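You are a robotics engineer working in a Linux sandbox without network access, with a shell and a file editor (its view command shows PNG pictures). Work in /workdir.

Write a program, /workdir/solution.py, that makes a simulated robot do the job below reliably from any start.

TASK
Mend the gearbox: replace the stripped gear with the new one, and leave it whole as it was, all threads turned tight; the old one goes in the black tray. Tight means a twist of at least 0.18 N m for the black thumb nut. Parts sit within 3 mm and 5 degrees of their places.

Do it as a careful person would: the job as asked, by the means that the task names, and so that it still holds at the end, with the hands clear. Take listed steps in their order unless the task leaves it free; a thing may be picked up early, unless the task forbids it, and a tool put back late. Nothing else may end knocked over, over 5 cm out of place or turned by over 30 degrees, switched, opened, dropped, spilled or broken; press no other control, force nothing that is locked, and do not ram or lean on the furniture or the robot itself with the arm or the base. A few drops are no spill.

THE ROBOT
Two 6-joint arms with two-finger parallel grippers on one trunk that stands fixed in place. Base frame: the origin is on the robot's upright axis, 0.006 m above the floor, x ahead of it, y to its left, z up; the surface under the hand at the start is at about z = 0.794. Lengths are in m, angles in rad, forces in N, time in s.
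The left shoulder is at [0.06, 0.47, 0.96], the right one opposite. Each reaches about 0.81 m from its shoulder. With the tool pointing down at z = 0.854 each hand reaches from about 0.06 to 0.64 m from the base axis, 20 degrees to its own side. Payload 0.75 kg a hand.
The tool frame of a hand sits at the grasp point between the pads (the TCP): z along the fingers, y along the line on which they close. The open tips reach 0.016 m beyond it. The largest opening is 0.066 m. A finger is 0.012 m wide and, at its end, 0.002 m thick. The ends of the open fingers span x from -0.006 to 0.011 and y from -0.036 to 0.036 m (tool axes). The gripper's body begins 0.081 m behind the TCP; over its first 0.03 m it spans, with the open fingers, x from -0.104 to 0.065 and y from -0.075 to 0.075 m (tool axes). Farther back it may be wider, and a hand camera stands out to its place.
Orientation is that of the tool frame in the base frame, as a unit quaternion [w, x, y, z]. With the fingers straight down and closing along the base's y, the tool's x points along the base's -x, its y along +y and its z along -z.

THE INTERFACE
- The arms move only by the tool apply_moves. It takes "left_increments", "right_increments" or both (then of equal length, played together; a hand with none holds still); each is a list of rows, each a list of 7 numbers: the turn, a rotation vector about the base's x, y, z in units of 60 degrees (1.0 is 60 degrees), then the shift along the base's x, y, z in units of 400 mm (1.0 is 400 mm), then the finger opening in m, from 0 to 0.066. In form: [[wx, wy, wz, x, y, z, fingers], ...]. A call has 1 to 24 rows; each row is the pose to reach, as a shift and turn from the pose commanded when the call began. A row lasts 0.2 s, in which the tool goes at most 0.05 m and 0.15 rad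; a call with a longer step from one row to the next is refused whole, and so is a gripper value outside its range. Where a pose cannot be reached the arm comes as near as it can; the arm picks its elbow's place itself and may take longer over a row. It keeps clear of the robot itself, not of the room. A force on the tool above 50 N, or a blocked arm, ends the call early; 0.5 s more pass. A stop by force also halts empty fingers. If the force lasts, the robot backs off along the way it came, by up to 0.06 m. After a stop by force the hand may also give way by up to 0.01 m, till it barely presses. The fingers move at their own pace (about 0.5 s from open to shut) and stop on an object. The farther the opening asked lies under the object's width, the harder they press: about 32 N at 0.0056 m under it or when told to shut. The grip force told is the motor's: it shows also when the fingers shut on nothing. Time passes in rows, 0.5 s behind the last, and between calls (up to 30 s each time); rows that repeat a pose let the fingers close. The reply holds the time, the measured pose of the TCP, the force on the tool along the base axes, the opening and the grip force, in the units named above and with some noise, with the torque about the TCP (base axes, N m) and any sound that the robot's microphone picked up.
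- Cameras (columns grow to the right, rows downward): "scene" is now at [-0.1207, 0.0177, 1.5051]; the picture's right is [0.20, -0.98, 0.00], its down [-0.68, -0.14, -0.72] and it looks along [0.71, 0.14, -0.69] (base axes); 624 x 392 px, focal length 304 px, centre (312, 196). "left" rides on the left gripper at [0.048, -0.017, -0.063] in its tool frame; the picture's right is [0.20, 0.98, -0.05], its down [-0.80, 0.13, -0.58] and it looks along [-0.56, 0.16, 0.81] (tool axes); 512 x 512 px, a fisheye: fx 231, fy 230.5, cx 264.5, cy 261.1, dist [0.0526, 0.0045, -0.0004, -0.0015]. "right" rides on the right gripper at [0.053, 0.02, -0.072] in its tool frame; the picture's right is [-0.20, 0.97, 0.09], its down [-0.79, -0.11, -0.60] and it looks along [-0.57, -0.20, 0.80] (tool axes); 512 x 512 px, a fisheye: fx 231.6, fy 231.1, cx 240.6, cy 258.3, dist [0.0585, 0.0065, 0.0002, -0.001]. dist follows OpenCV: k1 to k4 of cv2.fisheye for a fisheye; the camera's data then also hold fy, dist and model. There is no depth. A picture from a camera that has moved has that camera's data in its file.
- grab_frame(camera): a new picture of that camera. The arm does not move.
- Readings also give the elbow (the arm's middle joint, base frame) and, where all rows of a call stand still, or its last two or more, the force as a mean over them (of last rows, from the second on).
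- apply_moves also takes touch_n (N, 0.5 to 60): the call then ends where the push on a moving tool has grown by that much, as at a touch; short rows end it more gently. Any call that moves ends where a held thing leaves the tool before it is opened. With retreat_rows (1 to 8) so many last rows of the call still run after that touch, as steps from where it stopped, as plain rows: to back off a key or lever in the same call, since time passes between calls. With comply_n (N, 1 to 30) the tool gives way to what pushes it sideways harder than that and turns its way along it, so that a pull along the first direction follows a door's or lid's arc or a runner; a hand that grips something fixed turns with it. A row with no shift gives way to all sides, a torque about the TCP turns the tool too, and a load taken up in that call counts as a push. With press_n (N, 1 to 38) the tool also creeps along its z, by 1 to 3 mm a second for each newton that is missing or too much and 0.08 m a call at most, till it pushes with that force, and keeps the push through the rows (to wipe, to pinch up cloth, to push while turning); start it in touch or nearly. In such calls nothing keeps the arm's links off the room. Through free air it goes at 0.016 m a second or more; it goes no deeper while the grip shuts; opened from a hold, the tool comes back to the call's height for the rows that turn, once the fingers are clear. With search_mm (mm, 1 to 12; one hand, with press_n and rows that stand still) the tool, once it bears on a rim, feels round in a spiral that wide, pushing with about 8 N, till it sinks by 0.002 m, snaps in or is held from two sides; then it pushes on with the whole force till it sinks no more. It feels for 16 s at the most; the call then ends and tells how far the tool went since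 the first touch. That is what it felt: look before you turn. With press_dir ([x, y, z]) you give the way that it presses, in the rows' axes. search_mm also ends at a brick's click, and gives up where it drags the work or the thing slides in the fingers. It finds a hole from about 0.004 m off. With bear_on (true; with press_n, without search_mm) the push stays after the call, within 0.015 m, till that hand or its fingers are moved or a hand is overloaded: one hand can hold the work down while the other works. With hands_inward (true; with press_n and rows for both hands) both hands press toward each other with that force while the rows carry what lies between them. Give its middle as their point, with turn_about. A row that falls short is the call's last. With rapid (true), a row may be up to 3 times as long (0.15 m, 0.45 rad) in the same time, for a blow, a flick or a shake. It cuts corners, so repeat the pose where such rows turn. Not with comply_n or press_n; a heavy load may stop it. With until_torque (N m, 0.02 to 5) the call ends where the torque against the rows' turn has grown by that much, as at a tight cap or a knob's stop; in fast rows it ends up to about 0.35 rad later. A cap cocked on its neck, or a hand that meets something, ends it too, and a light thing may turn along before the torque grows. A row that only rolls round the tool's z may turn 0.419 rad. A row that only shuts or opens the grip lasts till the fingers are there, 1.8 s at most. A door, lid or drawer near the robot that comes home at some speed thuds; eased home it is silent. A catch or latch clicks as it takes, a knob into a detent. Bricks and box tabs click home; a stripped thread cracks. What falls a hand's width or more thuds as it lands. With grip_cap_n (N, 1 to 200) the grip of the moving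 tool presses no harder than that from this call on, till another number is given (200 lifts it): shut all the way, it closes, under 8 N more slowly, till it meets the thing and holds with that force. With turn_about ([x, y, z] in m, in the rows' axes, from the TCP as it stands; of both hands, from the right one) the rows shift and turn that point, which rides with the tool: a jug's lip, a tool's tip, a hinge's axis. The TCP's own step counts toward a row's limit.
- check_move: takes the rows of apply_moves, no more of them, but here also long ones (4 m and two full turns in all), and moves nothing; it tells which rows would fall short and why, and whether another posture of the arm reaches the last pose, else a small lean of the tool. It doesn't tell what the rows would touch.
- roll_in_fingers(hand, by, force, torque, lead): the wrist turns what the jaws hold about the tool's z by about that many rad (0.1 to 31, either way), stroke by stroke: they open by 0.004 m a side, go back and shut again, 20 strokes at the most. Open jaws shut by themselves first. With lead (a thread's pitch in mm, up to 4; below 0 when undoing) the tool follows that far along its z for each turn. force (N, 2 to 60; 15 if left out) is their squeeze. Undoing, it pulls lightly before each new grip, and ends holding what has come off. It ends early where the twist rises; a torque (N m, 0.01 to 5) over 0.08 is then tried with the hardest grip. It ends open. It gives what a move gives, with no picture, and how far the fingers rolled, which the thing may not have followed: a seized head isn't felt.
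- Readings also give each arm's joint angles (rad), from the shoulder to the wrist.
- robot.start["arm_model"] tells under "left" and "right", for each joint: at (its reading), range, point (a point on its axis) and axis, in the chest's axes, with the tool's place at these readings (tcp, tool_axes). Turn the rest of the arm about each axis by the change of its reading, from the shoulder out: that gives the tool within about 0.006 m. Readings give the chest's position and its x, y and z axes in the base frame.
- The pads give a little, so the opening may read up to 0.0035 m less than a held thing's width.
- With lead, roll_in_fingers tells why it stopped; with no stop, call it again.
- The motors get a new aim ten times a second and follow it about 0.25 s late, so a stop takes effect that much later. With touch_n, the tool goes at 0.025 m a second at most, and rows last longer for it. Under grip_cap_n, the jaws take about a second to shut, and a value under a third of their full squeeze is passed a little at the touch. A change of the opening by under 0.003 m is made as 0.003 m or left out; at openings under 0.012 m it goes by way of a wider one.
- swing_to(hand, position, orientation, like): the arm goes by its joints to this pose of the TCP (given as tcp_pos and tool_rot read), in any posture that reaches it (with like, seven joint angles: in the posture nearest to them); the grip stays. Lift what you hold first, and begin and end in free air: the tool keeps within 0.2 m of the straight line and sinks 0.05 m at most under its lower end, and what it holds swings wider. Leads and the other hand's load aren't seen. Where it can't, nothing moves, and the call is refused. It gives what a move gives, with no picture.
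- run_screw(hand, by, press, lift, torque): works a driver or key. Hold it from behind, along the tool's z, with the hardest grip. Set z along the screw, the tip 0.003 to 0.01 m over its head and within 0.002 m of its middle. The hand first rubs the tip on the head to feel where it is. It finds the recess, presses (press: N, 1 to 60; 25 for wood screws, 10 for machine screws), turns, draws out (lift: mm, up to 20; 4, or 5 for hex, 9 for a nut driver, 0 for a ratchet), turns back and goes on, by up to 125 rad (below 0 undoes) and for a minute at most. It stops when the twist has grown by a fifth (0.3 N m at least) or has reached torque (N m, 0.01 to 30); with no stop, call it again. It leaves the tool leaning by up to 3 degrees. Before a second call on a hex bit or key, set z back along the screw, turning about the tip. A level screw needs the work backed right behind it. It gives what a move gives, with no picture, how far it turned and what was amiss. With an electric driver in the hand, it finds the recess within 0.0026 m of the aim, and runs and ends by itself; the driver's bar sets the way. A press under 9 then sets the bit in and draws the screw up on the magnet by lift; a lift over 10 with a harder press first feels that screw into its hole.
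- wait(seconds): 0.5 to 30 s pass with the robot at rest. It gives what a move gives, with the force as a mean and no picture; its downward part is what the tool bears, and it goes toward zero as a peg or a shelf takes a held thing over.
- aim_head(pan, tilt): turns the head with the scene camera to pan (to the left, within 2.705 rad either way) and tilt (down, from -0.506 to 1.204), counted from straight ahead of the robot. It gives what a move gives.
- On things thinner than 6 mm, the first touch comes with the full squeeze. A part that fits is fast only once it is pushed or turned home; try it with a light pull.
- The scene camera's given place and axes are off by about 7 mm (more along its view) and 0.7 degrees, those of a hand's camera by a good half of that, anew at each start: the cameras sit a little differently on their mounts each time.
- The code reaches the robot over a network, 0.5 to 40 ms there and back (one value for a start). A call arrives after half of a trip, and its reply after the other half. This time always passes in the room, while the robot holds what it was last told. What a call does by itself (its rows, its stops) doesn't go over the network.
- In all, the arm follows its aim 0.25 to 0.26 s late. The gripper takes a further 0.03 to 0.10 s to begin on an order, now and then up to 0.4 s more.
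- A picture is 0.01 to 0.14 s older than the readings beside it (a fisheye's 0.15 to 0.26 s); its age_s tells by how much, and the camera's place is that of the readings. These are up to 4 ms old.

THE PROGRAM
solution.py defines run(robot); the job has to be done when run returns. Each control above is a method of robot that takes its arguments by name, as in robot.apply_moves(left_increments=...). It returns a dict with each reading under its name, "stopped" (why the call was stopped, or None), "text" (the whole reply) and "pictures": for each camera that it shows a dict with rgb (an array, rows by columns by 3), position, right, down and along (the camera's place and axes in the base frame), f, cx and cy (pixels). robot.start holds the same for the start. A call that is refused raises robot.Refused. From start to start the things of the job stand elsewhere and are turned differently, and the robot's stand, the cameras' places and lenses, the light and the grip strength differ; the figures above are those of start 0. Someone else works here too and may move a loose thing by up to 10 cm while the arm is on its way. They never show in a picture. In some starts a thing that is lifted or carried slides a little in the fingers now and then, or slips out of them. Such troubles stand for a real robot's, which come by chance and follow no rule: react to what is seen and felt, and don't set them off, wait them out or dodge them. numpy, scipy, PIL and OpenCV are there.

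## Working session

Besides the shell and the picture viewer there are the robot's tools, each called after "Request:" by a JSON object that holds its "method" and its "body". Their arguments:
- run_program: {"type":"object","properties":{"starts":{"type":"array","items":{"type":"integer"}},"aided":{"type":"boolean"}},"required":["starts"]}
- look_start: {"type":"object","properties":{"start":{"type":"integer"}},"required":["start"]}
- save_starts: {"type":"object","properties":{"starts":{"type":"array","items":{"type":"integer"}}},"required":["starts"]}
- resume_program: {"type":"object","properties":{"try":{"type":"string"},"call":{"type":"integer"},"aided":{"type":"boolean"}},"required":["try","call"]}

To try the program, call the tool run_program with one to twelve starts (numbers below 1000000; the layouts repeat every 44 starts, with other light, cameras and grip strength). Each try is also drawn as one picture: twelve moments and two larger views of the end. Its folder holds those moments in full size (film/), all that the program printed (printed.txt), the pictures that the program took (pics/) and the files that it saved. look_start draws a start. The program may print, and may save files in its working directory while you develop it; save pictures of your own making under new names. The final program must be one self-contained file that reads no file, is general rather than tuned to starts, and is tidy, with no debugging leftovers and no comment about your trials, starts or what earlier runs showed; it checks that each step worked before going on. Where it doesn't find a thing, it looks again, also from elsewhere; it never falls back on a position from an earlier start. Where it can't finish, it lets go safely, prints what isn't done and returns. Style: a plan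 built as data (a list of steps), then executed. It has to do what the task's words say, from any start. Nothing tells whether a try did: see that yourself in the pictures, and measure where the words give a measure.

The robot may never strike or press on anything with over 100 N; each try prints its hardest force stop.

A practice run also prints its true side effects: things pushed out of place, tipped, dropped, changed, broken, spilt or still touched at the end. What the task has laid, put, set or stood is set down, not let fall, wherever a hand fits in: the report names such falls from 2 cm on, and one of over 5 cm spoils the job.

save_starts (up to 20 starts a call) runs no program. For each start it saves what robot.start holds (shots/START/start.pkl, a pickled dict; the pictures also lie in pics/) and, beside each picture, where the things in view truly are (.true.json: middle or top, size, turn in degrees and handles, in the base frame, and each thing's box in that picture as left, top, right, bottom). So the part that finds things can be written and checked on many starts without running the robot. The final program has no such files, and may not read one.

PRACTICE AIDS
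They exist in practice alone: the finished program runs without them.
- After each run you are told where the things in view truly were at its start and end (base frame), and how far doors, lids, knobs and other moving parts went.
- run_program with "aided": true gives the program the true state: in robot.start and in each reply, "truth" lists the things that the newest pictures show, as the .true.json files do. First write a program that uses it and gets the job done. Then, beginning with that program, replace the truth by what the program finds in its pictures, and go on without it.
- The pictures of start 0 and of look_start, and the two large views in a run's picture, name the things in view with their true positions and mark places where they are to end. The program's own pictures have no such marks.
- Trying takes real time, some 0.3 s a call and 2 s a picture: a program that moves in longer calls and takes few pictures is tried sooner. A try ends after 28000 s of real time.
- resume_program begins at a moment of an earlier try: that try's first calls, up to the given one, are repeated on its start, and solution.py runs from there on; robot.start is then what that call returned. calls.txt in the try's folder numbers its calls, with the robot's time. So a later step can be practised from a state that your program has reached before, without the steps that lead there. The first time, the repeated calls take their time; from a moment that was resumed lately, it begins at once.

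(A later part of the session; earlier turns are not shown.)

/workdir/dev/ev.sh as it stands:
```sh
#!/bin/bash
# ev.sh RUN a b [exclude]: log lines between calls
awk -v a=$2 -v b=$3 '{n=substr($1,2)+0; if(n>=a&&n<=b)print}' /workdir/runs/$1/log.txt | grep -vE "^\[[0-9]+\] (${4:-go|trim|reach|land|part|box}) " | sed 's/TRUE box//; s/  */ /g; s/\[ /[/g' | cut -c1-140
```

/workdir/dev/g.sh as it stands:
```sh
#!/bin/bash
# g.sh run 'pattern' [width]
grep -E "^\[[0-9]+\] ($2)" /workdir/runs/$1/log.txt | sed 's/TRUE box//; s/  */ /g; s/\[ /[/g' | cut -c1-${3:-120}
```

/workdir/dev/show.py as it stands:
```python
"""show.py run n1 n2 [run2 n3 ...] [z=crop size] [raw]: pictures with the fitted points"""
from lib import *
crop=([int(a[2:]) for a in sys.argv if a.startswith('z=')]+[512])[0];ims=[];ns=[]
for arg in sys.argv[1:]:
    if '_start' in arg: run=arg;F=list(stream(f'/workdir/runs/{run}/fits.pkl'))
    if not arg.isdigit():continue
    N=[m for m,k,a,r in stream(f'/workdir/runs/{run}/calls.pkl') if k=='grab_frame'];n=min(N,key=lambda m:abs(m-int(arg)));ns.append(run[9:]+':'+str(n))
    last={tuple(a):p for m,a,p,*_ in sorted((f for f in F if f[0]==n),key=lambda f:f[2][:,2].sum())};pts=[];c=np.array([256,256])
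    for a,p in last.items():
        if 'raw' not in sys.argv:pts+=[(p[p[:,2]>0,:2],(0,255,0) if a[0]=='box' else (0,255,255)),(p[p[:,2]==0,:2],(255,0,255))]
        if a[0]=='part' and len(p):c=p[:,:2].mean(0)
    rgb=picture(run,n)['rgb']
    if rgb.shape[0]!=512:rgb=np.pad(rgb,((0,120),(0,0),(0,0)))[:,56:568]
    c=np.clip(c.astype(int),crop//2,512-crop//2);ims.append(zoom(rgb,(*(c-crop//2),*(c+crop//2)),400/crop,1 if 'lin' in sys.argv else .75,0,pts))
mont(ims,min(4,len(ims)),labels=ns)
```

```bash
cd /workdir && dev/ev.sh 029_start155 350 361 'go|trim|reach|land|box'; dev/ev.sh 029_start155 523 560 'go|trim|reach|land|box' | head -50; cd dev; python3 show.py 029_start155 360 529 534 539 z=300
```

```text
[355] landed [1.4 0.7 1.8 -0.7 -4.7 -8.8]
[360] look False
[360] part rod 142 0.93 [-0.2 -1.2 0.6 -3.1 -2.1 11.8]
[360] part rod 142 0.93 [-0.2 -1.2 0.6 -3.1 -2.2 11.9]
[360] part rod 142 0.92 [-0.2 -1.2 0.6 -3.1 -2. 11.8]
[361] CHECKPOINT 5 call 361 t 486.4 cpu 24
[361] choice green gear right 2.99 [0. 0.1 0. ] [329.7 -196.8 809.5]
[523] CHECKPOINT 9 call 523 t 678.6 cpu 30
[523] choice rod right 0.48 [0. 0. 0.] [376.4 -43.5 844.2]
[529] look False
[529] part rod 118 0.98 [1.4 -2.7 0.1 -2.1 -1.2 -2.6]
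[534] look False
[534] part rod 153 0.81 [-0.1 0.6 -0. -2.7 -0.5 2.3]
[534] part rod 153 0.82 [-0.1 0.6 -0. -2.6 -0.4 2.3]
[534] part rod 153 0.79 [-0.1 0.6 -0. -2.7 -0.6 2.3]
[534] merits [279.7 179.2 140.1 172.6]
[534] part rod 153 0.77 [2.4 0. -2.9 -2.8 -0.3 20.7]
[534] part rod 156 0.85 [-0.5 -5.6 -3.1 -4.3 -1.4 12.3]
[534] part rod 129 0.12 [-3. -0.1 -0.1 0.3 0.5 12.8]
[534] part rod 131 0.1 [-1.6 -0.3 1.5 0.3 0.2 -13. ]
[534] part rod 139 0.17 [1.8 1.9 -5.6 -0.9 -0.3 43.5]
[534] part rod 150 0.09 [4. 2.3 4.9 -0.4 -0.7 62.2]
[534] part rod 76 0.16 [2. 2.6 -5.2 0.1 -0.2 -34.1]
[534] part rod 59 0.08 [-0.2 1.1 0.2 -0. -0. -16.1]
[534] part rod 140 0.14 [2.2 1. -1.6 -0.3 -0.4 56.4]
[534] part rod 145 0.09 [0.3 -1.8 3.2 0.1 -0.1 21.1]
[534] part rod 117 0.07 [5.6 1.5 -14.8 -1.2 -0.5 226.7]
[534] part rod 81 0.1 [5.4 -3.2 -1.3 -0. 0.1 96.7]
[534] part rod 115 0.51 [0.3 0.4 0.1 -0.8 -0.2 -107.5]
[534] part rod 112 0.63 [2.5 4.2 -1.1 -1.4 -0.2 -110.5]
[534] part rod 147 0.23 [-1.4 -5.1 1.5 -0. 0.5 -267.4]
[534] part rod 137 0.25 [-4.9 -2.4 -2.4 0.3 0.3 -269.4]
[538] look False
[538] part rod 146 0.89 [-0.4 0.2 0. -0.5 7.3 8.9]
[538] part rod 146 0.89 [-0.4 0.2 0. -0.5 7.3 8.9]
[538] part rod 146 0.89 [-0.4 0.2 0. -0.3 7.5 9.1]
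[542] part rod 123 0.92 [-0.9 -0.3 0.3 -32. -35.6 -3.7]
[542] part rod 123 0.92 [-0.9 -0.3 0.3 -32.2 -35.5 -3.7]
[542] part rod 123 0.91 [-0.9 -0.3 0.3 -32.5 -35.2 -3.7]
[542] hold 0.0088 [31. -0.3 19.1] [-32. -32.3 -3.6] False
[542] bite rod 8.81
[545] part rod 123 0.86 [0. -0.4 0.1 -24.1 0.2 -5.4]
[545] part rod 123 0.88 [-0. -0.4 0.1 -24.9 -1. -5.6]
[545] part rod 123 0.87 [0. -0.4 0.1 -24.8 2. -6.5]
[545] hold 0.0088 [31. -0.3 19. ] [-24. -32.1 -5.8] False
[550] part rod 126 0.94 [0.3 0.1 -0. 17.2 13.5 -3.6]
[550] part rod 125 0.94 [0.3 0.1 -0.1 16.8 14.2 -3.5]
[550] part rod 125 0.93 [0.3 0.1 -0.1 17. 14. -3.6]
[550] hold 0.0088 [30.8 0.2 18.7] [17.2 -18.6 -3.3] True
[554] part rod 126 0.94 [0.2 0.1 -0.1 20. 7.5 -2.8]
[554] part rod 126 0.94 [0.2 0.1 -0.1 20. 7.5 -2.8]
[554] part rod 125 0.94 [0.2 0.1 -0.1 20. 7.4 -2.9]
[554] hold 0.0088 [30.7 0.2 18.6] [20. -11.1 -2.6] True
```

View /workdir/dev/m.png

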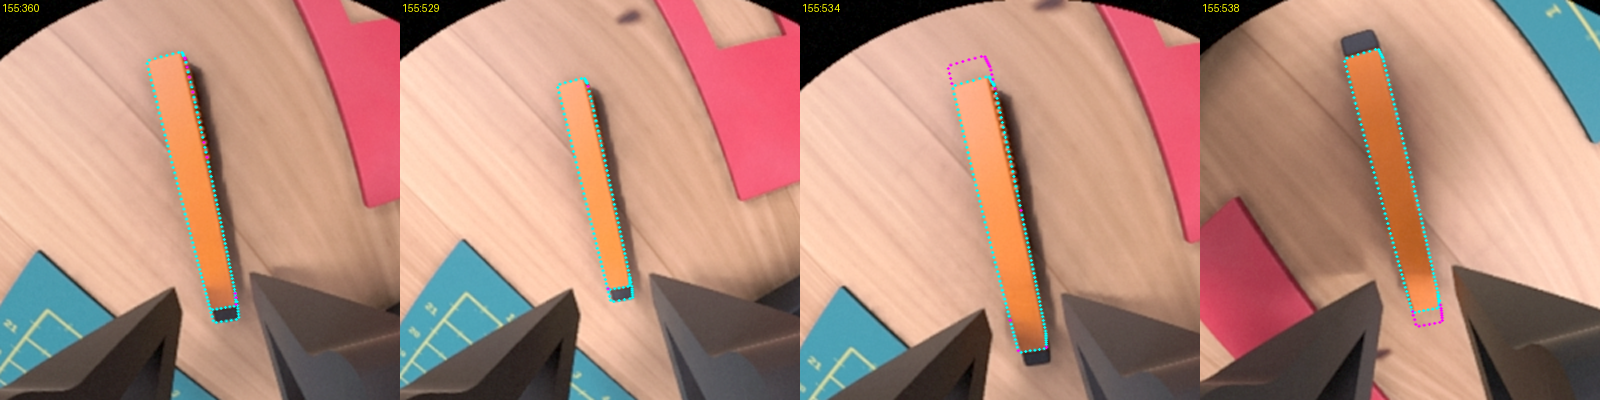

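```bash
cd /workdir && dev/g.sh 029_start156 'CHECK|MISHAP|choice|seated|align|drag |retrieve|inspect|on_seat|letgo|REPLY|relay' 170
```

```text
[48] CHECKPOINT 1 call 48 t 83.3 cpu 9
[48] drag right 9.45 [0. 0.3 0. ] [-30. -40. 0. 0. 0. 0.]
[206] CHECKPOINT 2 call 206 t 292.1 cpu 16
[333] CHECKPOINT 3 call 333 t 466.9 cpu 21
[333] choice cover right 1.93 [0. 0. 0.] [435.7 -339.7 801.7]
[355] REPLY apply_moves stopped in row 5 (right hand): the held thing left the tool; the commanded pose is now the measured one []
[355] MISHAP stopped in row 5 (right hand): the held thing left the tool; the commanded pose is now the measured one
[357] letgo cover 0.0 False [412. -129.8 909.7]
[363] on_seat cover 0.17
[376] inspect cover 0.94 [433.4 -98.7 832.2] 40.54
[376] retrieve cover 0.0 right 36.61 [np.float64(0.88), np.float64(0.4)] [435.3 -353.3 801.8]
[377] REPLY apply_moves None ['right hand out of reach, approached as far as the arm can: row 12 (row 12: joint 2 at its end (1 is at the shoulder); short by 0.002 m and 
[378] MISHAP a place is out of reach
[385] on_seat cover 0.16
[397] inspect cover 0.94 [433.3 -98.4 832.2] 40.57
[397] retrieve cover 0.0 right 36.77 [np.float64(0.88), np.float64(0.4)] [435. -352.8 801.8]
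[407] REPLY apply_moves None ['right hand out of reach, approached as far as the arm can: row 1 (row 1: joint 2 at its end (1 is at the shoulder); short by 0.003 m and 0.
[408] MISHAP a place is out of reach
[414] on_seat cover 0.19
[428] inspect cover 0.94 [433.4 -98.4 832.1] 40.73
[428] retrieve cover 0.0 right 37.16 [np.float64(0.89), np.float64(0.4)] [435.1 -352.8 801.7]
[460] MISHAP the fingers do not hold the cover
[462] letgo cover 0.0 False [422.2 -103.3 831.8]
[483] REPLY apply_moves None ['heard: thud']
[486] on_seat cover 0.13
[498] inspect cover 0.99 [381.5 -211.5 825.4] 0.0288
[498] retrieve cover 0.0 right 1.38 [np.float64(0.0), np.float64(0.0)] [406.1 -352. 801.8]
[544] inspect cover 1.0 [416.7 -352.4 801.1] 0.56
[549] on_seat rod 1.0
[550] CHECKPOINT 4 call 550 t 785.3 cpu 62
[550] choice rod right 1.99 [0. 0. 0.] [331. -264.9 801.7]
[585] CHECKPOINT 5 call 585 t 824.7 cpu 64
[585] choice green gear right 3.76 [0. 0.2 0. ] [493.9 -74.5 801.3]
[615] CHECKPOINT 6 call 615 t 862.2 cpu 65
[615] choice stripped gear right 1.43 [0. 0.1 0. ] [418.8 -207.9 806.4]
[651] CHECKPOINT 7 call 651 t 908.1 cpu 66
[651] choice new gear left 16.53 [0. 0.2 0. ] [392.7 -18.9 822. ]
[651] relay new gear left 20.5 [0. 0.3 0. ] [469. 38.1 801.9]
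[721] seated new gear [0.4 0.1 1.5 1.7 5.9 -0. ]
[722] CHECKPOINT 8 call 722 t 989.6 cpu 69
[722] choice green gear right 3.41 [0. 0.2 0. ] [397.2 -42.9 828.5]
[731] MISHAP the green gear is not where it was
[738] on_seat green gear 0.37
[755] inspect green gear 0.93 [529.9 -31.9 801.9] 0.55
[759] choice green gear right 11.58 [0. -0.3 0. ] [396. -43.2 828.4]
[759] relay green gear right 5.62 [0. -0.4 0. ] [504.3 -210.1 801.7]
[787] choice green gear right 0.66 [0. 0. 0.] [396. -43.2 828.4]
[836] seated green gear [-0.1 -0. -0.1 0.6 -3.7 0. ]
[837] CHECKPOINT 9 call 837 t 1144.2 cpu 88
[837] choice rod right 0.56 [0. 0. 0.] [389.2 -81.5 835. ]
[888] seated rod [-1.9 -0.3 0.5 -0.5 5. 12.6]
[889] CHECKPOINT 10 call 889 t 1207.0 cpu 91
[895] align [53.6 -9.4 35.3]
[921] seated rod [-0.5 -0.7 0.1 -9.4 4.8 -19.9]
[923] align [55. -10. 35.2]
[924] CHECKPOINT 11 call 924 t 1248.2 cpu 93
[924] choice cover right 1.29 [0. 0. 3.1] [386.8 -28.5 846.2]
[1023] MISHAP the cover does not go into its seat
[1025] letgo cover 0.0544 False [384.7 -27.9 866.4]
[1043] on_seat cover 0.14
[1060] inspect cover 1.0 [423. -353. 800.7] 0.58
[1065] on_seat rod 1.0
[1065] choice cover right 1.12 [0. 0. 3.1] [386.4 -29.1 845.9]
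[1160] MISHAP the cover does not go into its seat
[1162] letgo cover 0.0544 False [387.1 -27.3 864.3]
[1182] on_seat cover 0.13
[1199] inspect cover 1.0 [421.7 -351.5 800.5] 0.6
[1204] on_seat rod 1.0
[1204] choice cover right 1.16 [0. 0. 3.1] [386.4 -28.7 845.7]
[1230] REPLY apply_moves stopped in row 1 (right hand): the held thing left the tool; the commanded pose is now the measured one []
[1230] MISHAP stopped in row 1 (right hand): the held thing left the tool; the commanded pose is now the measured one
[1232] letgo cover 0.0 False [386.4 -26.9 880.9]
[1238] on_seat cover 0.18
[1253] inspect cover 0.95 [459.4 10.2 805.7] 7.24
[1253] retrieve cover -0.0 right 14.7 [np.float64(0.38), np.float64(0.4)] [416.5 -348.5 800.8]
[1304] inspect cover 1.0 [416.6 -350.8 800.6] 0.31
[1309] on_seat rod 1.0
[1309] choice cover right 1.08 [0. 0. 0.] [386.4 -28.4 845.7]
[1416] MISHAP the cover does not go into its seat
[1418] letgo cover 0.0544 False [385.1 -28.3 862.4]
[1436] on_seat cover 0.14
[1453] inspect cover 1.0 [425.1 -350.8 800. ] 0.45
[1458] on_seat rod 1.0
[1458] choice cover right 0.97 [0. 0. 0.] [386.6 -28.4 845.5]
[1490] REPLY apply_moves stopped in row 24 (right hand): the held thing left the tool; the commanded pose is now the measured one []
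[1490] MISHAP stopped in row 24 (right hand): the held thing left the tool; the commanded pose is now the measured one
[1492] letgo cover 0.0 False [411.7 -186.5 905. ]
[1498] on_seat cover 0.12
[1513] inspect cover 0.99 [432.6 -194.5 824.4] 0.91
[1513] retrieve cover -0.0 right 2.93 [np.float64(0.0), np.float64(0.0)] [429. -347.9 800.6]
[1562] inspect cover 1.0 [423.4 -350.6 800.3] 0.56
[1567] on_seat rod 0.0484
[1582] inspect rod 1.0 [341. -176.6 816.5] 20.89
[1582] retrieve rod 0.0 right 5.42 [np.float64(0.06), np.float64(0.4)] [491. -48.3 800.7]
[1631] inspect rod 0.98 [490.6 -51.4 799.7] 3.17
[1642] retrieve rod 3.14 right 41.04 [np.float64(0.1), np.float64(0.9)] [504.6 -23. 804.1]
[1686] inspect rod 0.91 [503.4 -22.5 800.1] 0.66
[1697] retrieve rod -1.57 right 29.71 [np.float64(0.0), np.float64(0.9)] [491.7 1.4 804.1]
[1700] REPLY apply_moves None ['right hand out of reach, approached as far as the arm can: row 14 (row 14: the arm is stretched; short by 0.002 m and 0.07 rad)']
[1701] MISHAP a place is out of reach
```

```bash
cd /workdir && dev/ev.sh 029_start156 924 1025 'go|trim|part|box' | head -70; cd dev; python3 show.py 029_start156 945 950 972 1020
```

```text
[924] CHECKPOINT 11 call 924 t 1248.2 cpu 93
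[924] choice cover right 1.29 [0. 0. 3.1] [386.8 -28.5 846.2]
[929] look False
[930] reach [-0.3 0.2 1.4 -3.9 3.9 4.3] [2.5 21. -9. 0.6 4. -4. ]
[932] look False
[939] land -4.35 [0.1 16.1 0. 4.4 0.1 -4. ] 0.0987
[940] land -2.13 [0.4 21.7 0.4 2.5 -0. -4. ] 1.57
[941] land -0.0901 [-0.3 27.3 0.5 4.2 0.1 -4. ] 2.47
[942] land -0.0105 [0.4 31.8 0.5 2.5 0.1 -4. ] 3.82
[945] hold 0.0544 [1. 0.1 17.2] [11. -35.1 -3135.7] False
[945] bite cover 3.01
[948] hold 0.0544 [0.8 0.1 16.8] [10.5 -3.1 -3136.6] False
[953] hold 0.0544 [1. 0.1 17.1] [10.9 -24.1 -3137.1] True
[954] reach [3. -0.4 4.6 5.5 -4.4 -3.3] [-7.2 18.5 -0.3 3.7 1.7 -0.4]
[955] reach [2.2 -1.7 0.9 1. -3.3 -4.7] [-2.5 -22. -5.2 1.1 1. -2.8]
[960] hold 0.0544 [1. 0.1 17. ] [5.9 -20.5 -3137.1] True
[967] land -5.37 [0.4 20.6 -0.8 -5.3 -3.3 3.6] 1.78
[968] land -0.0788 [-0.1 30.4 -1.5 -3.4 -2.2 3.6] 4.43
[968] down 0 10.85 [1.1 0.3 -10.8 12.5 -6.9 -2.8]
[970] land 0.0 [0. 30.2 5.7 -0.4 1.5 0.6] 6.92
[970] down 0.014 10.79 [-0.8 -1.1 -10.8 8.7 -0.3 -0.1]
[972] land 0.0 [-1. 30.2 10. -2. -1.5 -3.4] 7.5
[972] down 0.02 10.27 [-0.2 -1.8 -10.2 9.3 -2.7 3.1]
[974] land -0.0193 [-1.5 30.2 7.9 -0.2 -1.5 -8.4] 5.27
[974] down 0.026 9.49 [0.1 -1.3 -9.5 12.4 -2.7 7.3]
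[976] hold 0.0544 [0.9 0.1 15.3] [17.4 -20.7 -3140.6] True
[976] seen 11.11 [0.1 -1.5 -11.1 6.1 -12.4 13.7]
[978] reach [0.2 0.4 3.8 4.2 -6.3 0.4] [2.5 -22. 9. -4. -4. -2.9]
[979] reach [1.3 1.5 3.4 9.7 -8.7 -2.7] [2.5 -22. 8. -4. -4. 2.6]
[980] reach [0.8 -1. 0.1 3.8 3.7 -3.1] [-1.6 -22. 6.8 1.3 -4. 2.1]
[982] hold 0.0544 [0.8 0.1 15.3] [15.4 -17.5 -3140.6] True
[987] land -0.0073 [-0.3 30. -0.2 -0.1 -5. 2.4] -0.39
[988] land -3.75 [-0.2 29.6 -0.3 -3.1 -5.3 2.4] -0.1
[989] land 0.0192 [-0.8 30.2 -0.3 -1.3 -5.3 2.4] -0.0621
[990] land -1.39 [-0.3 36.4 -5.1 -1.1 1.9 2.4] 7.01
[990] down 0 11.51 [0.7 0. -11.5 16.8 10.1 -2.1]
[992] land 0.0958 [-0.8 30.5 -2.7 3.7 -2.6 -0.6] 1.73
[993] land -0.0192 [-0.2 36.3 -2.7 1.9 -2.6 -0.6] 1.88
[994] land -0.0801 [-0.8 42.2 -2.4 3.7 -2.2 -0.6] 3.94
[995] land -0.0192 [-0.2 48.6 -2.4 1.9 -2.2 -0.6] 4.24
[995] down 0.014 10.94 [0.4 0.7 -10.9 21.8 10.3 0.5]
[997] land 0.0981 [-0.1 30. 6.8 3.9 -6.9 1.4] 4.01
[998] land -0.0968 [-0.1 36.3 6.6 4. -5.1 1.4] 6.87
[998] down 0.02 10.76 [-0.7 0. -10.7 22.2 12.4 -1.7]
[1000] land 0.0 [1.1 30.2 6.8 7. -3.3 -4.6] 6.28
[1000] down 0.026 10.2 [-1.9 0.5 -10.1 23.3 15.5 5. ]
[1002] hold 0.0544 [0.9 0.1 14. ] [-50.1 18.7 3141.1] True
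[1002] seen 11.6 [-2. 0.8 -11.6 5.5 8.9 7.1]
[1004] reach [0.8 0.4 -2. -5.5 1.7 -4.9] [2.3 -11.1 -4.6 2.3 4. 2.9]
[1006] hold 0.0544 [0.9 0.1 14. ] [-49.6 18.6 3141. ] True
[1008] land -1.92 [1.4 23.8 4.2 -0.6 -8.5 4.6] -0.31
[1009] land -4.41 [0.5 22.4 3.9 0.4 -6.4 4.6] -0.99
[1010] land -0.0764 [-0.1 30. 4. 2.2 -4.3 1.6] 2.81
[1011] land -0.8 [0.2 33.9 5.8 2.3 -4.2 1.6] 2.1
[1012] land 0.0 [0.2 30.2 5.8 2.3 -4.2 1.6] 2.32
[1013] land -0.0033 [0.2 35.6 7.2 2.4 -6.4 -0.4] 1.5
[1014] land 0.0008 [0.3 42.5 7.3 2.4 -6.2 -0.4] 4.23
[1014] down 0 11.33 [-0.3 -0.8 -11.3 -7.3 2. -1.5]
[1016] land 0.0 [-1.5 30.2 7.9 4.4 -5.7 -1.4] 5.72
[1016] down 0.014 11.06 [0.1 -1.3 -11. -6.3 3.8 -2.7]
[1018] land 0.0 [-0.8 30.2 6.3 2.7 -3.5 -5.4] 5.13
[1018] down 0.02 10.64 [0.1 -1.3 -10.6 -7.9 3. 2.3]
[1020] land 0.0 [-2. 30.2 4.6 6.3 -3.1 -0.4] 5.74
[1020] down 0.026 10.18 [0.2 -1. -10.2 -4.9 4.9 -4.5]
[1022] hold 0.0544 [1.1 0. 13. ] [39. -20.1 -3141.2] True
[1022] seen 11.12 [0.3 -1. -11.1 0.7 0.9 -3.1]
[1023] MISHAP the cover does not go into its seat
[1025] letgo cover 0.0544 False [384.7 -27.9 866.4]
```

View /workdir/dev/m.png

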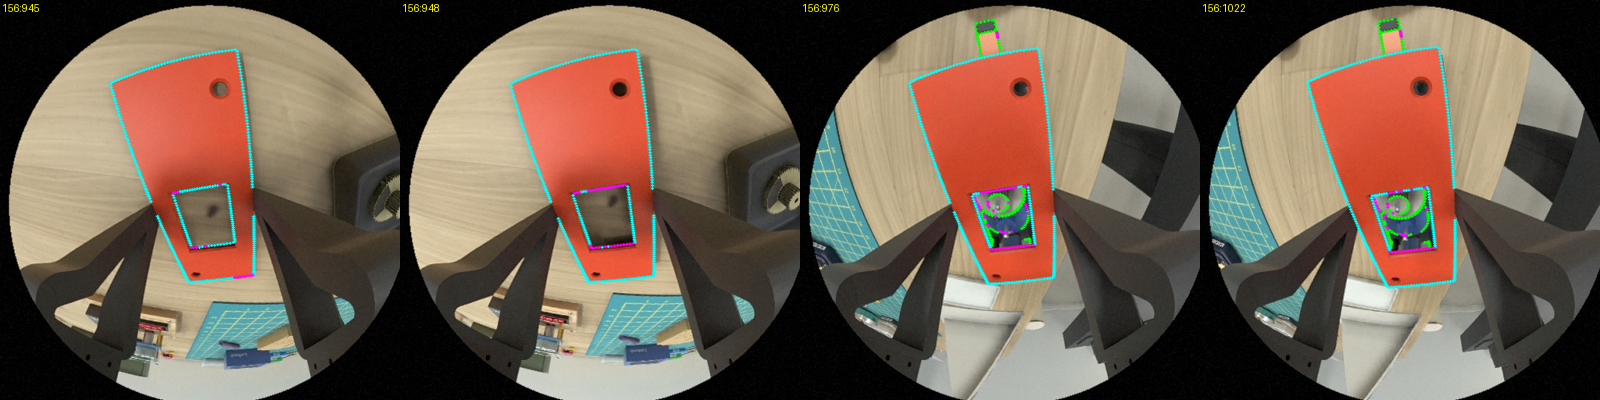

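```bash
cd /workdir/dev && python3 show.py 029_start156 345 352 376 450 490 498 544 029_start155 625 raw
```

```text
(no output)
```

View /workdir/dev/m.png

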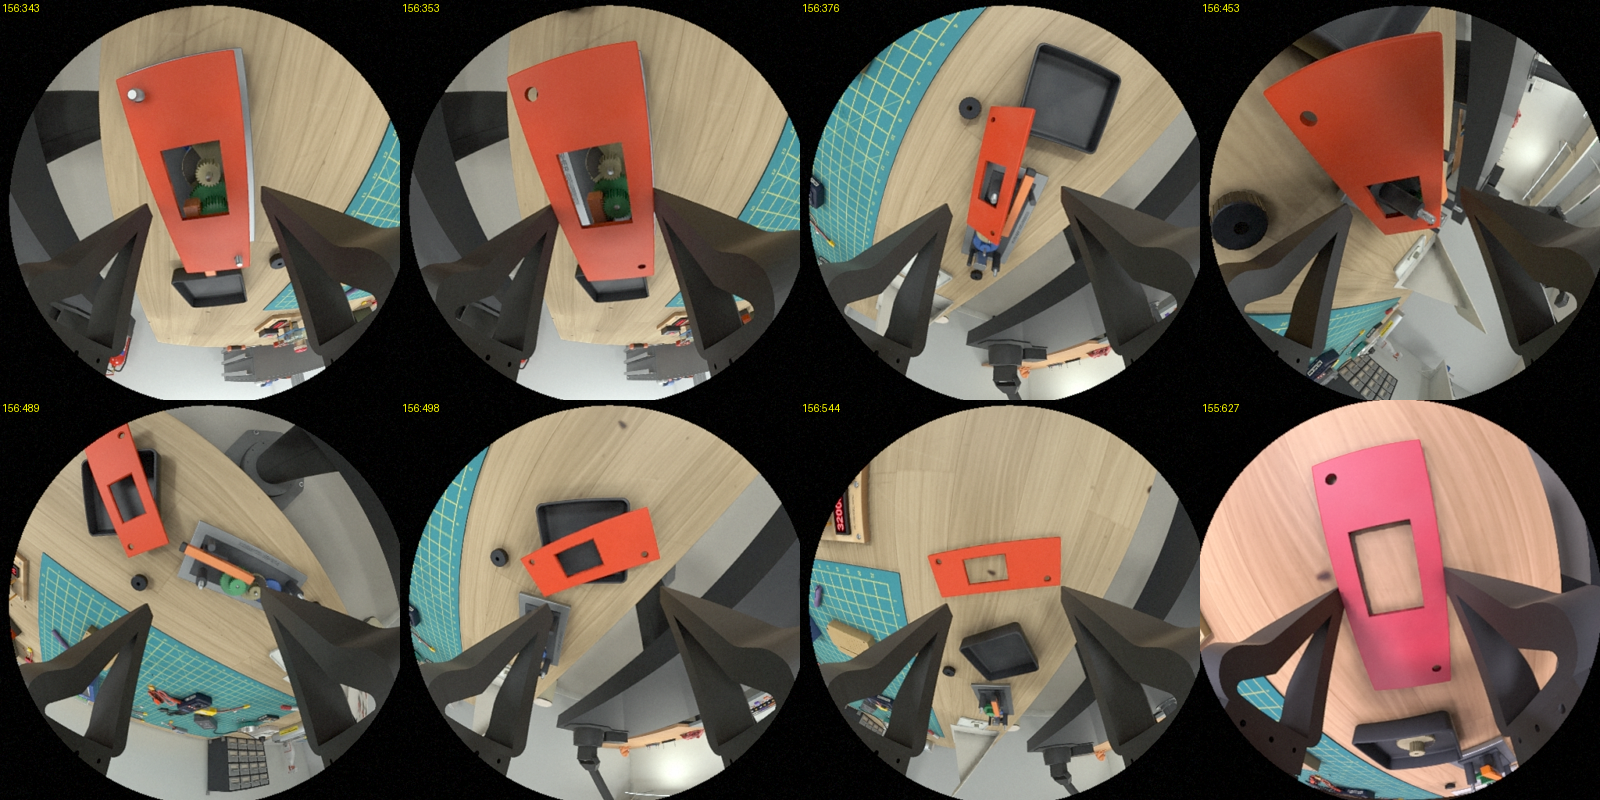

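```bash
cd /workdir && dev/g.sh 029_start157 'CHECK|MISHAP|choice|found|seated|drag |retrieve|inspect|on_seat|letgo|REPLY|relay' 150 | head -40; dev/ev.sh 029_start157 38 50 'go|trim|reach|land|box'
```

```text
[42] found white tray [445.8 -124.5 808.2]
[47] found black tray [350.2 283.8 808.2]
[48] CHECKPOINT 1 call 48 t 82.2 cpu 8
[145] CHECKPOINT 2 call 145 t 208.8 cpu 13
[225] CHECKPOINT 3 call 225 t 317.3 cpu 17
[225] choice cover left 0.8 [0. 0. 0.] [457.1 169.3 805.3]
[255] CHECKPOINT 4 call 255 t 348.7 cpu 18
[255] choice rod left 2.85 [0. -0.1 0. ] [431.5 394. 805.7]
[291] CHECKPOINT 5 call 291 t 386.8 cpu 20
[291] choice green gear left 2.5 [0. 0.1 0. ] [319. -42.6 805.9]
[321] CHECKPOINT 6 call 321 t 421.5 cpu 21
[321] choice stripped gear left 1.17 [0. 0.1 0. ] [350.2 283.8 812.2]
[355] CHECKPOINT 7 call 355 t 461.4 cpu 22
[355] choice new gear right 17.65 [0. 0.5 0. ] [365. 113.4 827.4]
[355] relay new gear right 7.19 [0. 0. 0.] [331.4 -118.4 806. ]
[388] choice new gear left 12.61 [0. -0.4 0. ] [366.7 114.3 826.8]
[388] relay new gear right 7.24 [0. 0. 0.] [333.2 -117.6 805.5]
[395] MISHAP the new gear is not where it was
[402] on_seat new gear 0.31
[421] inspect new gear 0.64 [362.5 -187.3 812.1] 157.42
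[445] inspect new gear 0.78 [354.5 139.8 821.2] 0.92
[445] retrieve new gear 0.0 left 5.99 [np.float64(0.1), np.float64(0.1)] [370.6 382.9 805.5]
[493] inspect new gear 0.88 [367.8 385. 805.2] 0.29
[497] choice new gear left 3.32 [0. 0.2 0. ] [366.7 114.4 826.6]
[546] seated new gear [-0. 0.1 0.1 -1.7 -5.2 0. ]
[547] CHECKPOINT 8 call 547 t 743.6 cpu 58
[547] choice green gear left 1.79 [0. -0.1 0. ] [377.7 89.9 833.7]
[595] seated green gear [0.2 0.1 -0.3 -2.9 -0.2 0. ]
[596] CHECKPOINT 9 call 596 t 790.1 cpu 60
[596] choice rod left 1.65 [0. -0.1 0. ] [380.5 49. 840.9]
[650] seated rod [-2.3 0.3 -0.1 -2.5 3.9 1.4]
[651] CHECKPOINT 10 call 651 t 848.8 cpu 62
[677] seated rod [0.8 -0.3 -0.6 0.2 4.6 17.9]
[680] CHECKPOINT 11 call 680 t 875.9 cpu 64
[680] choice cover left 0.86 [0. 0. 0.] [363.9 103.7 853. ]
[732] seated cover [-0.6 -0.6 0. -2.7 2.6 -0.4]
[733] CHECKPOINT 12 call 733 t 928.2 cpu 66
[733] choice first nut left 0.53 [0. 0. 0.] [318.5 154.1 858.2]
[953] seated first nut [-0.3 0.2 0.5 -1.6 -3. 0. ]
[954] CHECKPOINT 13 call 954 t 1150.8 cpu 74
[39] track True
[39] offsets [16.3 -3. -0.1 -47.9 4.7 -29.4] [-0.2 -0.2 -0.1 -1.2 2. -0.6]
[42] merits [147.8 46.7 44.9 42.2]
[42] part white tray 110 0.89 [-1.3 -1.5 -5.5 2.2 3.4 -46.9]
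[42] found white tray [445.8 -124.5 808.2]
[42] merits [231. 127.8 110.5 63.5]
[42] part new gear 132 0.79 [-1. 0.6 0.5 1.8 0.2 -9.7]
[47] merits [207. 60. 55.6 55.2]
[47] part black tray 108 0.93 [3.1 1.4 -7.7 0.1 1. 19.3]
[47] found black tray [350.2 283.8 808.2]
[48] CHECKPOINT 1 call 48 t 82.2 cpu 8
[48] booked cover left 1.4 [457.1 166.8 808.2]
[48] booked first nut left 0.4 [307.1 4.3 808.2]
[48] booked second nut left 1.8 [469.6 304.3 808.2]
[48] booked rod left 2.7 [432.1 391.8 808.2]
[48] booked green gear left 3.6 [319.6 -58.2 808.2]
```

```bash
cd /workdir && dev/g.sh 029_start158 'MISHAP|choice|ripple|seated|drag |retrieve|inspect|letgo|REPLY|relay' 150 | head -60;  dev/g.sh 029_start159 'CHECK|MISHAP|choice|ripple|seated|drag |retrieve|inspect|letgo|REPLY|relay' 190 | head -60
```

```text
[47] drag left 1.75 [0. -0.1 0. ] [-30. -30. 0. 0. 0. 0.]
[274] choice cover left 1.87 [0. -0.1 0. ] [495.4 120.3 796.7]
[308] choice rod right 0.57 [0. 0. 0.] [456.9 -142.3 796.9]
[340] choice green gear right 1.45 [0. -0.1 0. ] [393.9 -230.5 797.1]
[367] choice stripped gear right 11.35 [0. -0.4 0. ] [557. -51.4 804.1]
[367] relay stripped gear right 3.03 [0. 0.2 0. ] [469.8 -255.5 795.8]
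[397] choice stripped gear right 5.12 [0. -0.5 0. ] [557. -51.4 804.1]
[429] choice new gear left 3.04 [0. 0.1 0. ] [382.7 15. 817.5]
[476] seated new gear [0.2 -0. 1.1 0.9 -1.7 -0. ]
[477] choice green gear right 1.44 [0. 0.1 0. ] [385.5 -13.7 825. ]
[527] seated green gear [0.1 -0.4 -0. -2.6 -5. -0. ]
[528] choice rod right 0.76 [0. 0. 0.] [370.2 -56.1 832.4]
[542] MISHAP the rod is not where it was
[566] inspect rod 0.91 [464.8 -165.5 797.3] 0.0317
[577] ripple 0.0075 0.003 0.0009 0.0012
[577] retrieve rod -1.57 right 5.26 [np.float64(0.0), np.float64(0.9)] [467.3 -181.5 800.4]
[619] inspect rod 0.91 [477.2 -190.4 797.2] 3.6
[631] ripple 0.0089 0.0041 0.002 0.003
[631] retrieve rod -1.57 right 5.19 [np.float64(0.01), np.float64(0.9)] [467.3 -181.5 800.4]
[674] inspect rod 0.87 [468.6 -181.3 797.5] 16.2
[685] ripple 0.0124 0.0034 0.0026 0.0021
[689] choice rod right 0.5 [0. 0. 0.] [369.4 -55.9 832.2]
[790] MISHAP the rod does not go into its seat
[792] letgo rod 0.01 False [369.4 -67.8 852.8]
[827] inspect rod 0.94 [460.1 -149.8 797. ] 0.83
[837] ripple 0.0054 0.0025 0.0022 0.0024
[837] retrieve rod -1.57 right 5.2 [np.float64(0.0), np.float64(0.9)] [464.1 -184.8 800.3]
[880] inspect rod 0.86 [466.2 -186.2 797.5] 16.55
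[891] ripple 0.0095 0.0033 0.0025 0.0016
[891] retrieve rod -1.57 right 5.16 [np.float64(0.01), np.float64(0.9)] [464.6 -184.8 800.2]
[939] inspect rod 0.86 [468.1 -186.1 797.2] 16.07
[950] ripple 0.0104 0.0022 0.002 0.003
[954] choice rod right 0.46 [0. 0. 0.] [368.7 -72.3 832.1]
[1049] MISHAP the rod does not go into its seat
[1051] letgo rod 0.01 False [366. -77.7 849.9]
[1086] inspect rod 0.94 [455.8 -144.8 796.4] 7.97
[1096] ripple 0.0044 0.0023 0.002 0.0024
[1096] retrieve rod -1.57 right 5.35 [np.float64(0.0), np.float64(0.9)] [445.7 -192.5 800.2]
[1146] inspect rod 0.89 [445.3 -191.7 796.9] 13.66
[1157] ripple 0.0096 0.0047 0.0015 0.0021
[1157] retrieve rod -1.57 right 5.19 [np.float64(0.01), np.float64(0.9)] [446. -192.6 800.2]
[1202] inspect rod 0.91 [447.7 -197.2 796.6] 13.78
[1213] ripple 0.0111 0.0047 0.0017 0.0025
[1217] choice rod right 0.46 [0. 0. 0.] [364.9 -80.8 832.2]
[1316] MISHAP the rod does not go into its seat
[1318] letgo rod 0.01 False [364. -78.5 850.2]
[1351] inspect rod 0.94 [461.4 -146.2 796.1] 2.77
[1361] ripple 0.0076 0.0046 0.0018 0.0019
[1361] retrieve rod -1.57 right 5.2 [np.float64(0.0), np.float64(0.9)] [434.2 -194.2 800. ]
[1406] inspect rod 0.93 [436.1 -194. 796.1] 6.25
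[1416] ripple 0.0094 0.0028 0.0019 0.0008
[1416] retrieve rod -1.57 right 5.16 [np.float64(0.01), np.float64(0.9)] [434.6 -194.1 799.9]
[1464] inspect rod 0.94 [435.4 -195.6 795.9] 5.92
[1475] ripple 0.0103 0.0061 0.0022 0.0013
[1479] choice rod right 0.46 [0. 0. 0.] [366.4 -81.3 832.1]
[1571] MISHAP the rod does not go into its seat
[1573] letgo rod 0.01 False [365.9 -83.4 850.5]
[1608] inspect rod 0.98 [454.9 -154.4 796.4] 3.09
[1618] ripple 0.0099 0.0017 0.0012 0.0011
[1618] retrieve rod -1.57 right 5.19 [np.float64(0.0), np.float64(0.9)] [459.7 -187.2 800.3]
[48] CHECKPOINT 1 call 48 t 83.3 cpu 8
[48] drag left 2.17 [0. -0.1 0. ] [-40. 50. 0. 0. 0. -150.]
[167] CHECKPOINT 2 call 167 t 236.3 cpu 14
[281] CHECKPOINT 3 call 281 t 388.3 cpu 19
[281] choice cover left 10.56 [0. 0. 0.] [332.3 -44. 797.7]
[309] CHECKPOINT 4 call 309 t 419.2 cpu 21
[309] choice rod left 11.15 [0. -0.2 0. ] [532.8 168.3 798. ]
[335] CHECKPOINT 5 call 335 t 448.1 cpu 22
[335] choice green gear left 7.89 [0. -0.2 0. ] [483.1 94.2 797.3]
[362] CHECKPOINT 6 call 362 t 476.7 cpu 24
[362] choice stripped gear right 21.03 [0. 0.5 0. ] [433.9 -146.6 802.2]
[362] relay stripped gear left 13.75 [0. 0.2 0. ] [407.4 -43.1 797.3]
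[390] choice stripped gear right 0.5 [0. -0.1 0. ] [433.9 -146.6 802.2]
[426] CHECKPOINT 7 call 426 t 554.1 cpu 27
[426] choice new gear left 2.55 [0. -0.1 0. ] [377.4 112.7 816.7]
[433] MISHAP the new gear is not where it was
[454] inspect new gear 0.65 [440.5 223.5 805.6] 132.05
[465] inspect new gear 0.57 [365.4 164.4 850.2] 116.54
[479] inspect new gear 0.76 [485.1 95.6 796.5] 1.1
[482] choice new gear left 22.53 [0. -0.2 0. ] [378.5 113.3 816.9]
[482] relay new gear left 26.14 [0. 0.5 0. ] [446.9 295. 797.4]
[534] seated new gear [-0. 0.1 0.7 2.5 -6.8 0. ]
[535] CHECKPOINT 8 call 535 t 734.0 cpu 61
[535] choice green gear left 7.19 [0. -0.2 0. ] [394.7 89.8 823.3]
[540] MISHAP the green gear is not where it was
[558] inspect green gear 1.02 [379.7 110.2 819.4] 151.65
[558] retrieve green gear 2.65 left 22.71 [np.float64(0.7), np.float64(0.7)] [448.7 -32. 815.5]
[563] MISHAP the green gear is not where it was
[581] inspect green gear 1.07 [380.5 111.8 822.5] 163.37
[581] retrieve green gear 2.85 right 6.94 [np.float64(0.7), np.float64(0.7)] [487.1 -44.9 816.7]
[595] MISHAP the fingers do not hold the green gear
[597] letgo green gear 0.016 False [379.6 111.2 822.2]
[600] REPLY apply_moves None ['right hand out of reach, approached as far as the arm can: row 18 (row 18: joint 2, 5 at its end (1 is at the shoulder); short by 0.002 m and 0.052 rad)', 'the
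[601] REPLY apply_moves None ['right hand out of reach, approached as far as the arm can: row 1 (row 1: joint 2, 5 at its end (1 is at the shoulder); short by 0.034 m and 0.087 rad)', 'the r
[601] MISHAP a place is out of reach
[602] REPLY wait None ['the right wrist leant on something, up to 28 N']
[603] REPLY wait None ['the right wrist leant on something, up to 27 N']
[603] letgo green gear 0.016 False [357.3 -64.5 958.9]
[604] REPLY apply_moves None ['right hand out of reach, approached as far as the arm can: row 1 (row 1: joint 5 at its end (1 is at the shoulder); short by 0.012 m and 0.017 rad)', 'the righ
[605] REPLY apply_moves None ['right hand out of reach, approached as far as the arm can: row 1 (row 1: joint 5 at its end (1 is at the shoulder); short by 0.02 m and 0.035 rad)', 'the right
[605] MISHAP a place is out of reach
[606] REPLY wait None ['the right wrist leant on something, up to 14 N']
[607] REPLY wait None ['the right wrist leant on something, up to 14 N']
[607] letgo green gear 0.016 False [343.7 -76.8 958.3]
[608] REPLY apply_moves None ['right hand out of reach, approached as far as the arm can: row 1 (row 1: joint 5 at its end (1 is at the shoulder); short by 0.022 m and 0.052 rad)', 'the righ
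[609] REPLY apply_moves None ['the right wrist leant on something, up to 10 N']
[609] MISHAP a place is out of reach
[610] REPLY wait None ['the right wrist leant on something, up to 4 N']
[611] letgo green gear 0.016 False [340.8 -79.8 957.2]
[612] REPLY apply_moves None ['right hand out of reach, approached as far as the arm can: row 1 (row 1: joint 5 at its end (1 is at the shoulder); short by 0.025 m and 0.035 rad)', 'the righ
[613] REPLY apply_moves None ['the right wrist leant on something, up to 6 N']
```

```bash
cd /workdir && dev/ev.sh 029_start159 426 454 'go|trim|reach|land|box' | cut -c1-90 | awk 'NR<22 || /inspect/' ; dev/ev.sh 029_start158 528 543 'go|trim|reach|land|box' | cut -c1-90 | head -40; cd dev; python3 show.py 029_start157 395 411 416 421 029_start159 433 446 450 454 z=200
```

```text
[426] CHECKPOINT 7 call 426 t 554.1 cpu 27
[426] choice new gear left 2.55 [0. -0.1 0. ] [377.4 112.7 816.7]
[433] look True
[433] part new gear 134 0.75 [0.6 0.1 0.3 -1.6 -0.9 0. ]
[433] part new gear 134 0.75 [0.6 0.1 0.3 -1.6 -0.9 0. ]
[433] part new gear 134 0.74 [0.6 0.1 0.3 -1.6 -0.8 0. ]
[433] merits [311.8 157.8 110.7 98.4]
[433] part new gear 134 0.74 [1.2 -1.2 -3. -1.4 -0.8 -5. ]
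[433] part new gear 132 0.78 [2.2 -4.9 -2.4 -0.9 0.7 4.4]
[433] MISHAP the new gear is not where it was
[439] merits [289.6 176.1 68.4 48. ]
[439] part new gear 96 0.19 [-0.1 0.2 -3.7 -2.2 -2.2 0. ]
[439] part new gear 96 0.19 [-0.2 0.3 -6.9 -1.9 -1.8 -0. ]
[439] part new gear 97 0.18 [-0.3 0.3 -10. -1.5 -1.5 -0. ]
[439] part new gear 132 0.16 [0.1 -0.1 3.7 2.5 1. 0. ]
[439] part new gear 132 0.22 [-0.1 -0.4 0.3 6.1 1.4 0. ]
[439] part new gear 132 0.07 [0.2 0.6 -0.1 -0.9 -3.7 0. ]
[439] part new gear 132 0.24 [0.4 -0.1 5.5 -2.2 6.8 -0. ]
[439] part new gear 132 0.24 [0.3 -0.1 2.4 -2.2 6.9 -0. ]
[439] on_seat new gear 0.34
[442] merits [296.8 243.9 122.4 82.3]
[454] inspect new gear 0.65 [440.5 223.5 805.6] 132.05
[528] CHECKPOINT 9 call 528 t 693.3 cpu 33
[528] choice rod right 0.76 [0. 0. 0.] [370.2 -56.1 832.4]
[534] look True
[534] part rod 114 0.91 [1.8 -2.2 -0.4 -0.3 -3.4 -2.5]
[534] part rod 114 0.92 [1.8 -2.2 -0.4 -0.3 -3.4 -2.4]
[534] part rod 114 0.93 [1.8 -2.2 -0.4 -0.3 -3.4 -2.4]
[537] look True
[537] part rod 140 0.73 [-0.1 -0.2 -0.1 1.3 -5.9 5.5]
[537] part rod 140 0.74 [-0.1 -0.2 -0.1 1.2 -5.8 5.5]
[537] part rod 140 0.74 [-0.1 -0.2 -0.1 1.5 -5.9 5.9]
[537] part rod 140 0.71 [-0. -0.2 0.1 -0.8 -31.1 3.5]
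[537] merits [210.5 93.7 124.7 87.5]
[537] part rod 140 0.72 [-0.1 -0. -1.9 1.7 -6.7 16.4]
[537] part rod 133 0.75 [1.6 -2.2 -8.3 -2.3 -1.8 6.2]
[537] part rod 71 0.21 [-1.2 1.7 4.5 -0. -0.3 76.1]
[537] part rod 73 0.23 [7.4 2.8 0.5 -0.1 0.1 25.4]
[537] part rod 128 0.11 [1.3 2.7 -0.2 -0.3 -0.3 19.8]
[537] part rod 125 0.08 [4.8 0.4 -1.8 0.1 -0.1 -26.2]
[537] part rod 118 0.45 [2.8 0. -15. 0. -1.5 145.8]
[537] part rod 116 0.51 [2.8 0.1 -15. 0. -1.5 146.5]
[537] part rod 80 0.22 [2. 0.5 -1.8 -0.3 0.8 -307.1]
[537] part rod 60 0.28 [5. 2.7 -3.9 -0.3 0.6 -274.3]
[537] part rod 142 0.08 [1.4 -1.1 -0.6 0. -0.3 1.1]
[537] part rod 144 0.06 [-0.7 -1.6 -0.3 -0.3 0.3 38.6]
[537] part rod 101 0.02 [-2.3 0.1 -4.7 -0.2 -0.5 10.6]
[537] part rod 100 0.1 [-5.8 0.7 -10.2 -0.8 -1.1 14. ]
[537] part rod 125 0.08 [-3.9 10.2 -3.7 0. -0.5 260.3]
[537] part rod 142 0.08 [-0.9 0.9 -1.6 0.1 -0. -105.1]
[542] look False
[542] part rod 142 0.04 [-1.4 2. -0.2 0.1 0.1 67.1]
[542] part rod 142 0.04 [-0.8 1.1 -0. 0.1 -0. 63.7]
[542] part rod 131 0.02 [-9.5 0.2 0.2 0.5 0.1 283.9]
[542] part rod 135 0.59 [-22.2 -1.9 6.1 7.8 1.7 698.7]
[542] merits [157.3 130.5 126.1 117. ]
[542] part rod 130 0.6 [4.4 -5.9 -2.2 0.1 0.4 -207.8]
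[542] part rod 139 0.55 [0.2 -1. -2.3 0.2 0.4 -208. ]
[542] part rod 89 0.08 [0.8 -2.1 -3.4 -0.2 -0.2 -14.2]
[542] part rod 41 0.07 [6.2 -4.4 -0.8 -0.1 -0.2 -86.3]
[542] part rod 132 0.07 [1.8 -0.5 -0.5 -0.1 -0.1 -67.2]
[542] part rod 121 0.0 [1.7 -1.7 0.1 0. 0. 25.2]
```

View /workdir/dev/m.png

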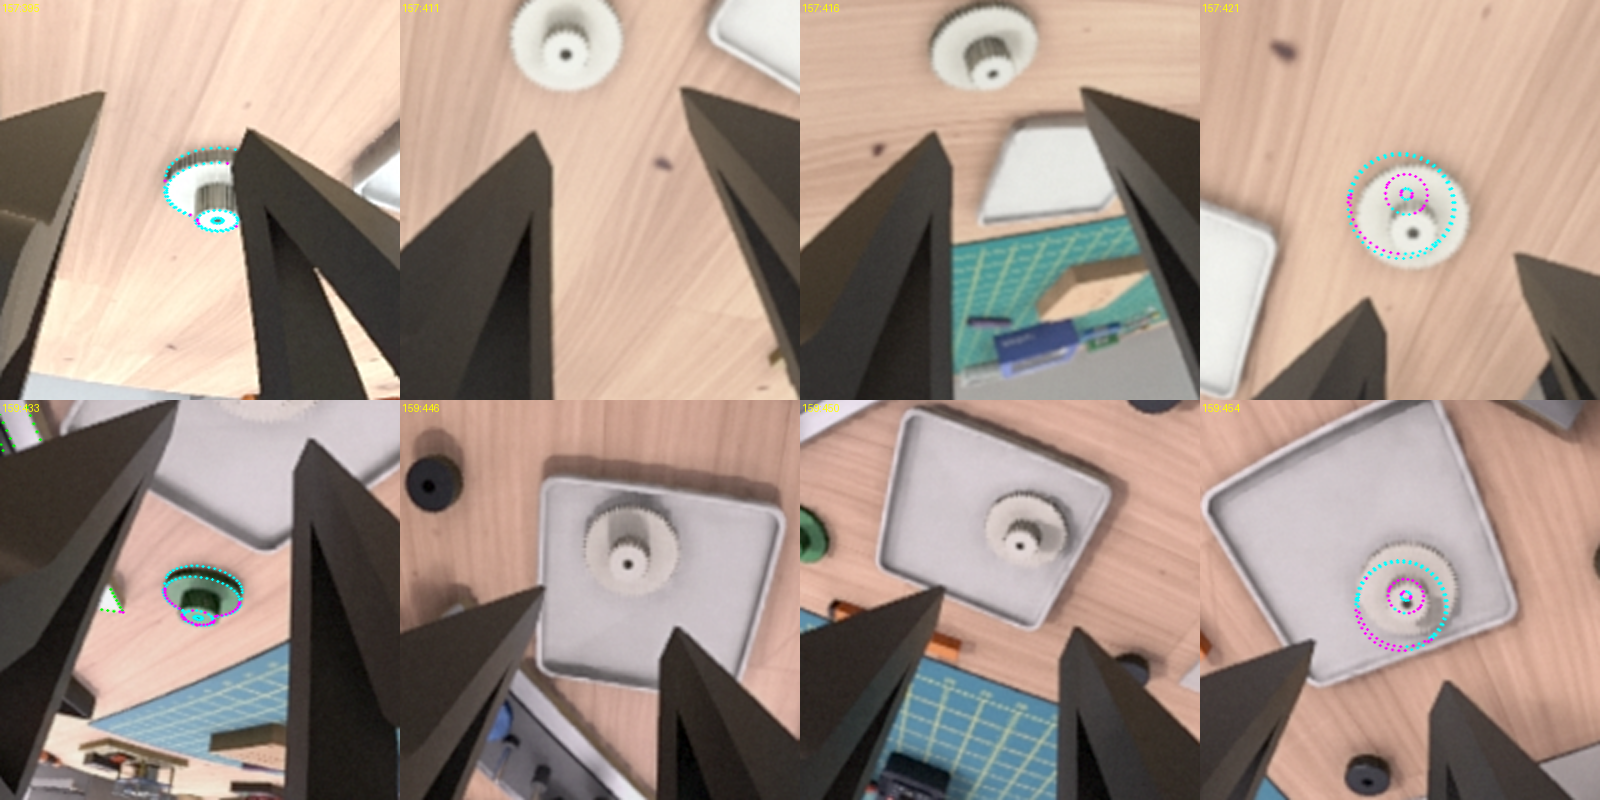

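```bash
cd /workdir/dev; python3 show.py 029_start158 571 577 625 631 679 685 720 750 z=300 raw; cd ..; dev/ev.sh 029_start158 689 790 'go|trim|reach|land|box|part' | cut -c1-100 | head -32
```

```text
[689] merits [156.3 80.7 71.3 37.9]
[689] choice rod right 0.5 [0. 0. 0.] [369.4 -55.9 832.2]
[693] look True
[697] look True
[702] hold 0.0102 [32.8 -0.9 21.6] [-15.1 -55.7 -9.8] True
[702] bite rod 7.54
[705] hold 0.0102 [33.4 -0.8 21.2] [-4.4 -54.1 -7.3] True
[710] hold 0.0102 [33.3 0.7 17.6] [32.7 53.8 -29. ] True
[714] hold 0.01 [29. 0.1 19.9] [37.6 -34. -7.5] True
[723] down 0 5.39 [0.4 -1.5 -7.8 82.7 1.5 2.3]
[725] down 0.014 5.01 [-0.4 -3.3 -7.3 79.4 2.8 4.2]
[727] down 0.02 2.43 [1.3 -3.1 -4.8 84.7 -3.8 0.9]
[729] down 0.026 0.21 [-0.1 -1.1 -2.9 93.1 -2.2 -1.5]
[731] hold 0.01 [29. -0. 16.8] [27.4 55.7 -3.3] True
[731] seen 3.12 [0.7 -5.1 -3.2 3.8 -11. 16.5]
[735] hold 0.01 [29.1 0. 16.6] [18.6 47.1 -2.1] True
[745] down 0 6.35 [-0.2 1.3 -6.8 18.6 -18.9 -3.2]
[747] down 0.014 6.03 [-0.6 0.2 -6.4 16.5 -19.4 -0.5]
[751] down 0.02 5.36 [0.8 -0.4 -5.7 15.8 -20.7 -5.5]
[753] down 0.026 3.59 [0.5 1.7 -4.2 26.1 -23. -0.7]
[755] hold 0.0102 [29. 0.3 15.3] [21.4 76. -11.4] True
[755] seen 4.64 [0.2 -3.6 -4.4 -6.5 -24.8 18.4]
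[760] hold 0.0102 [29.1 0.4 15.4] [19. 63. -8.4] True
[779] down 0 6.78 [1. 0.3 -7.1 13.4 -8. -1.9]
[781] down 0.014 6.72 [1.9 -0.1 -7. 12.8 -11.2 0.7]
[785] down 0.02 6.48 [2.9 -0.9 -6.8 13.9 -12.6 -5.8]
[787] down 0.026 4.54 [0.7 1. -5.2 23. -8.4 0.3]
[789] hold 0.01 [29.1 0.5 14.7] [23.1 72.6 -9.9] True
[789] seen 4.86 [0.4 -3.9 -5.2 14.2 -2.6 12.1]
[790] MISHAP the rod does not go into its seat
```

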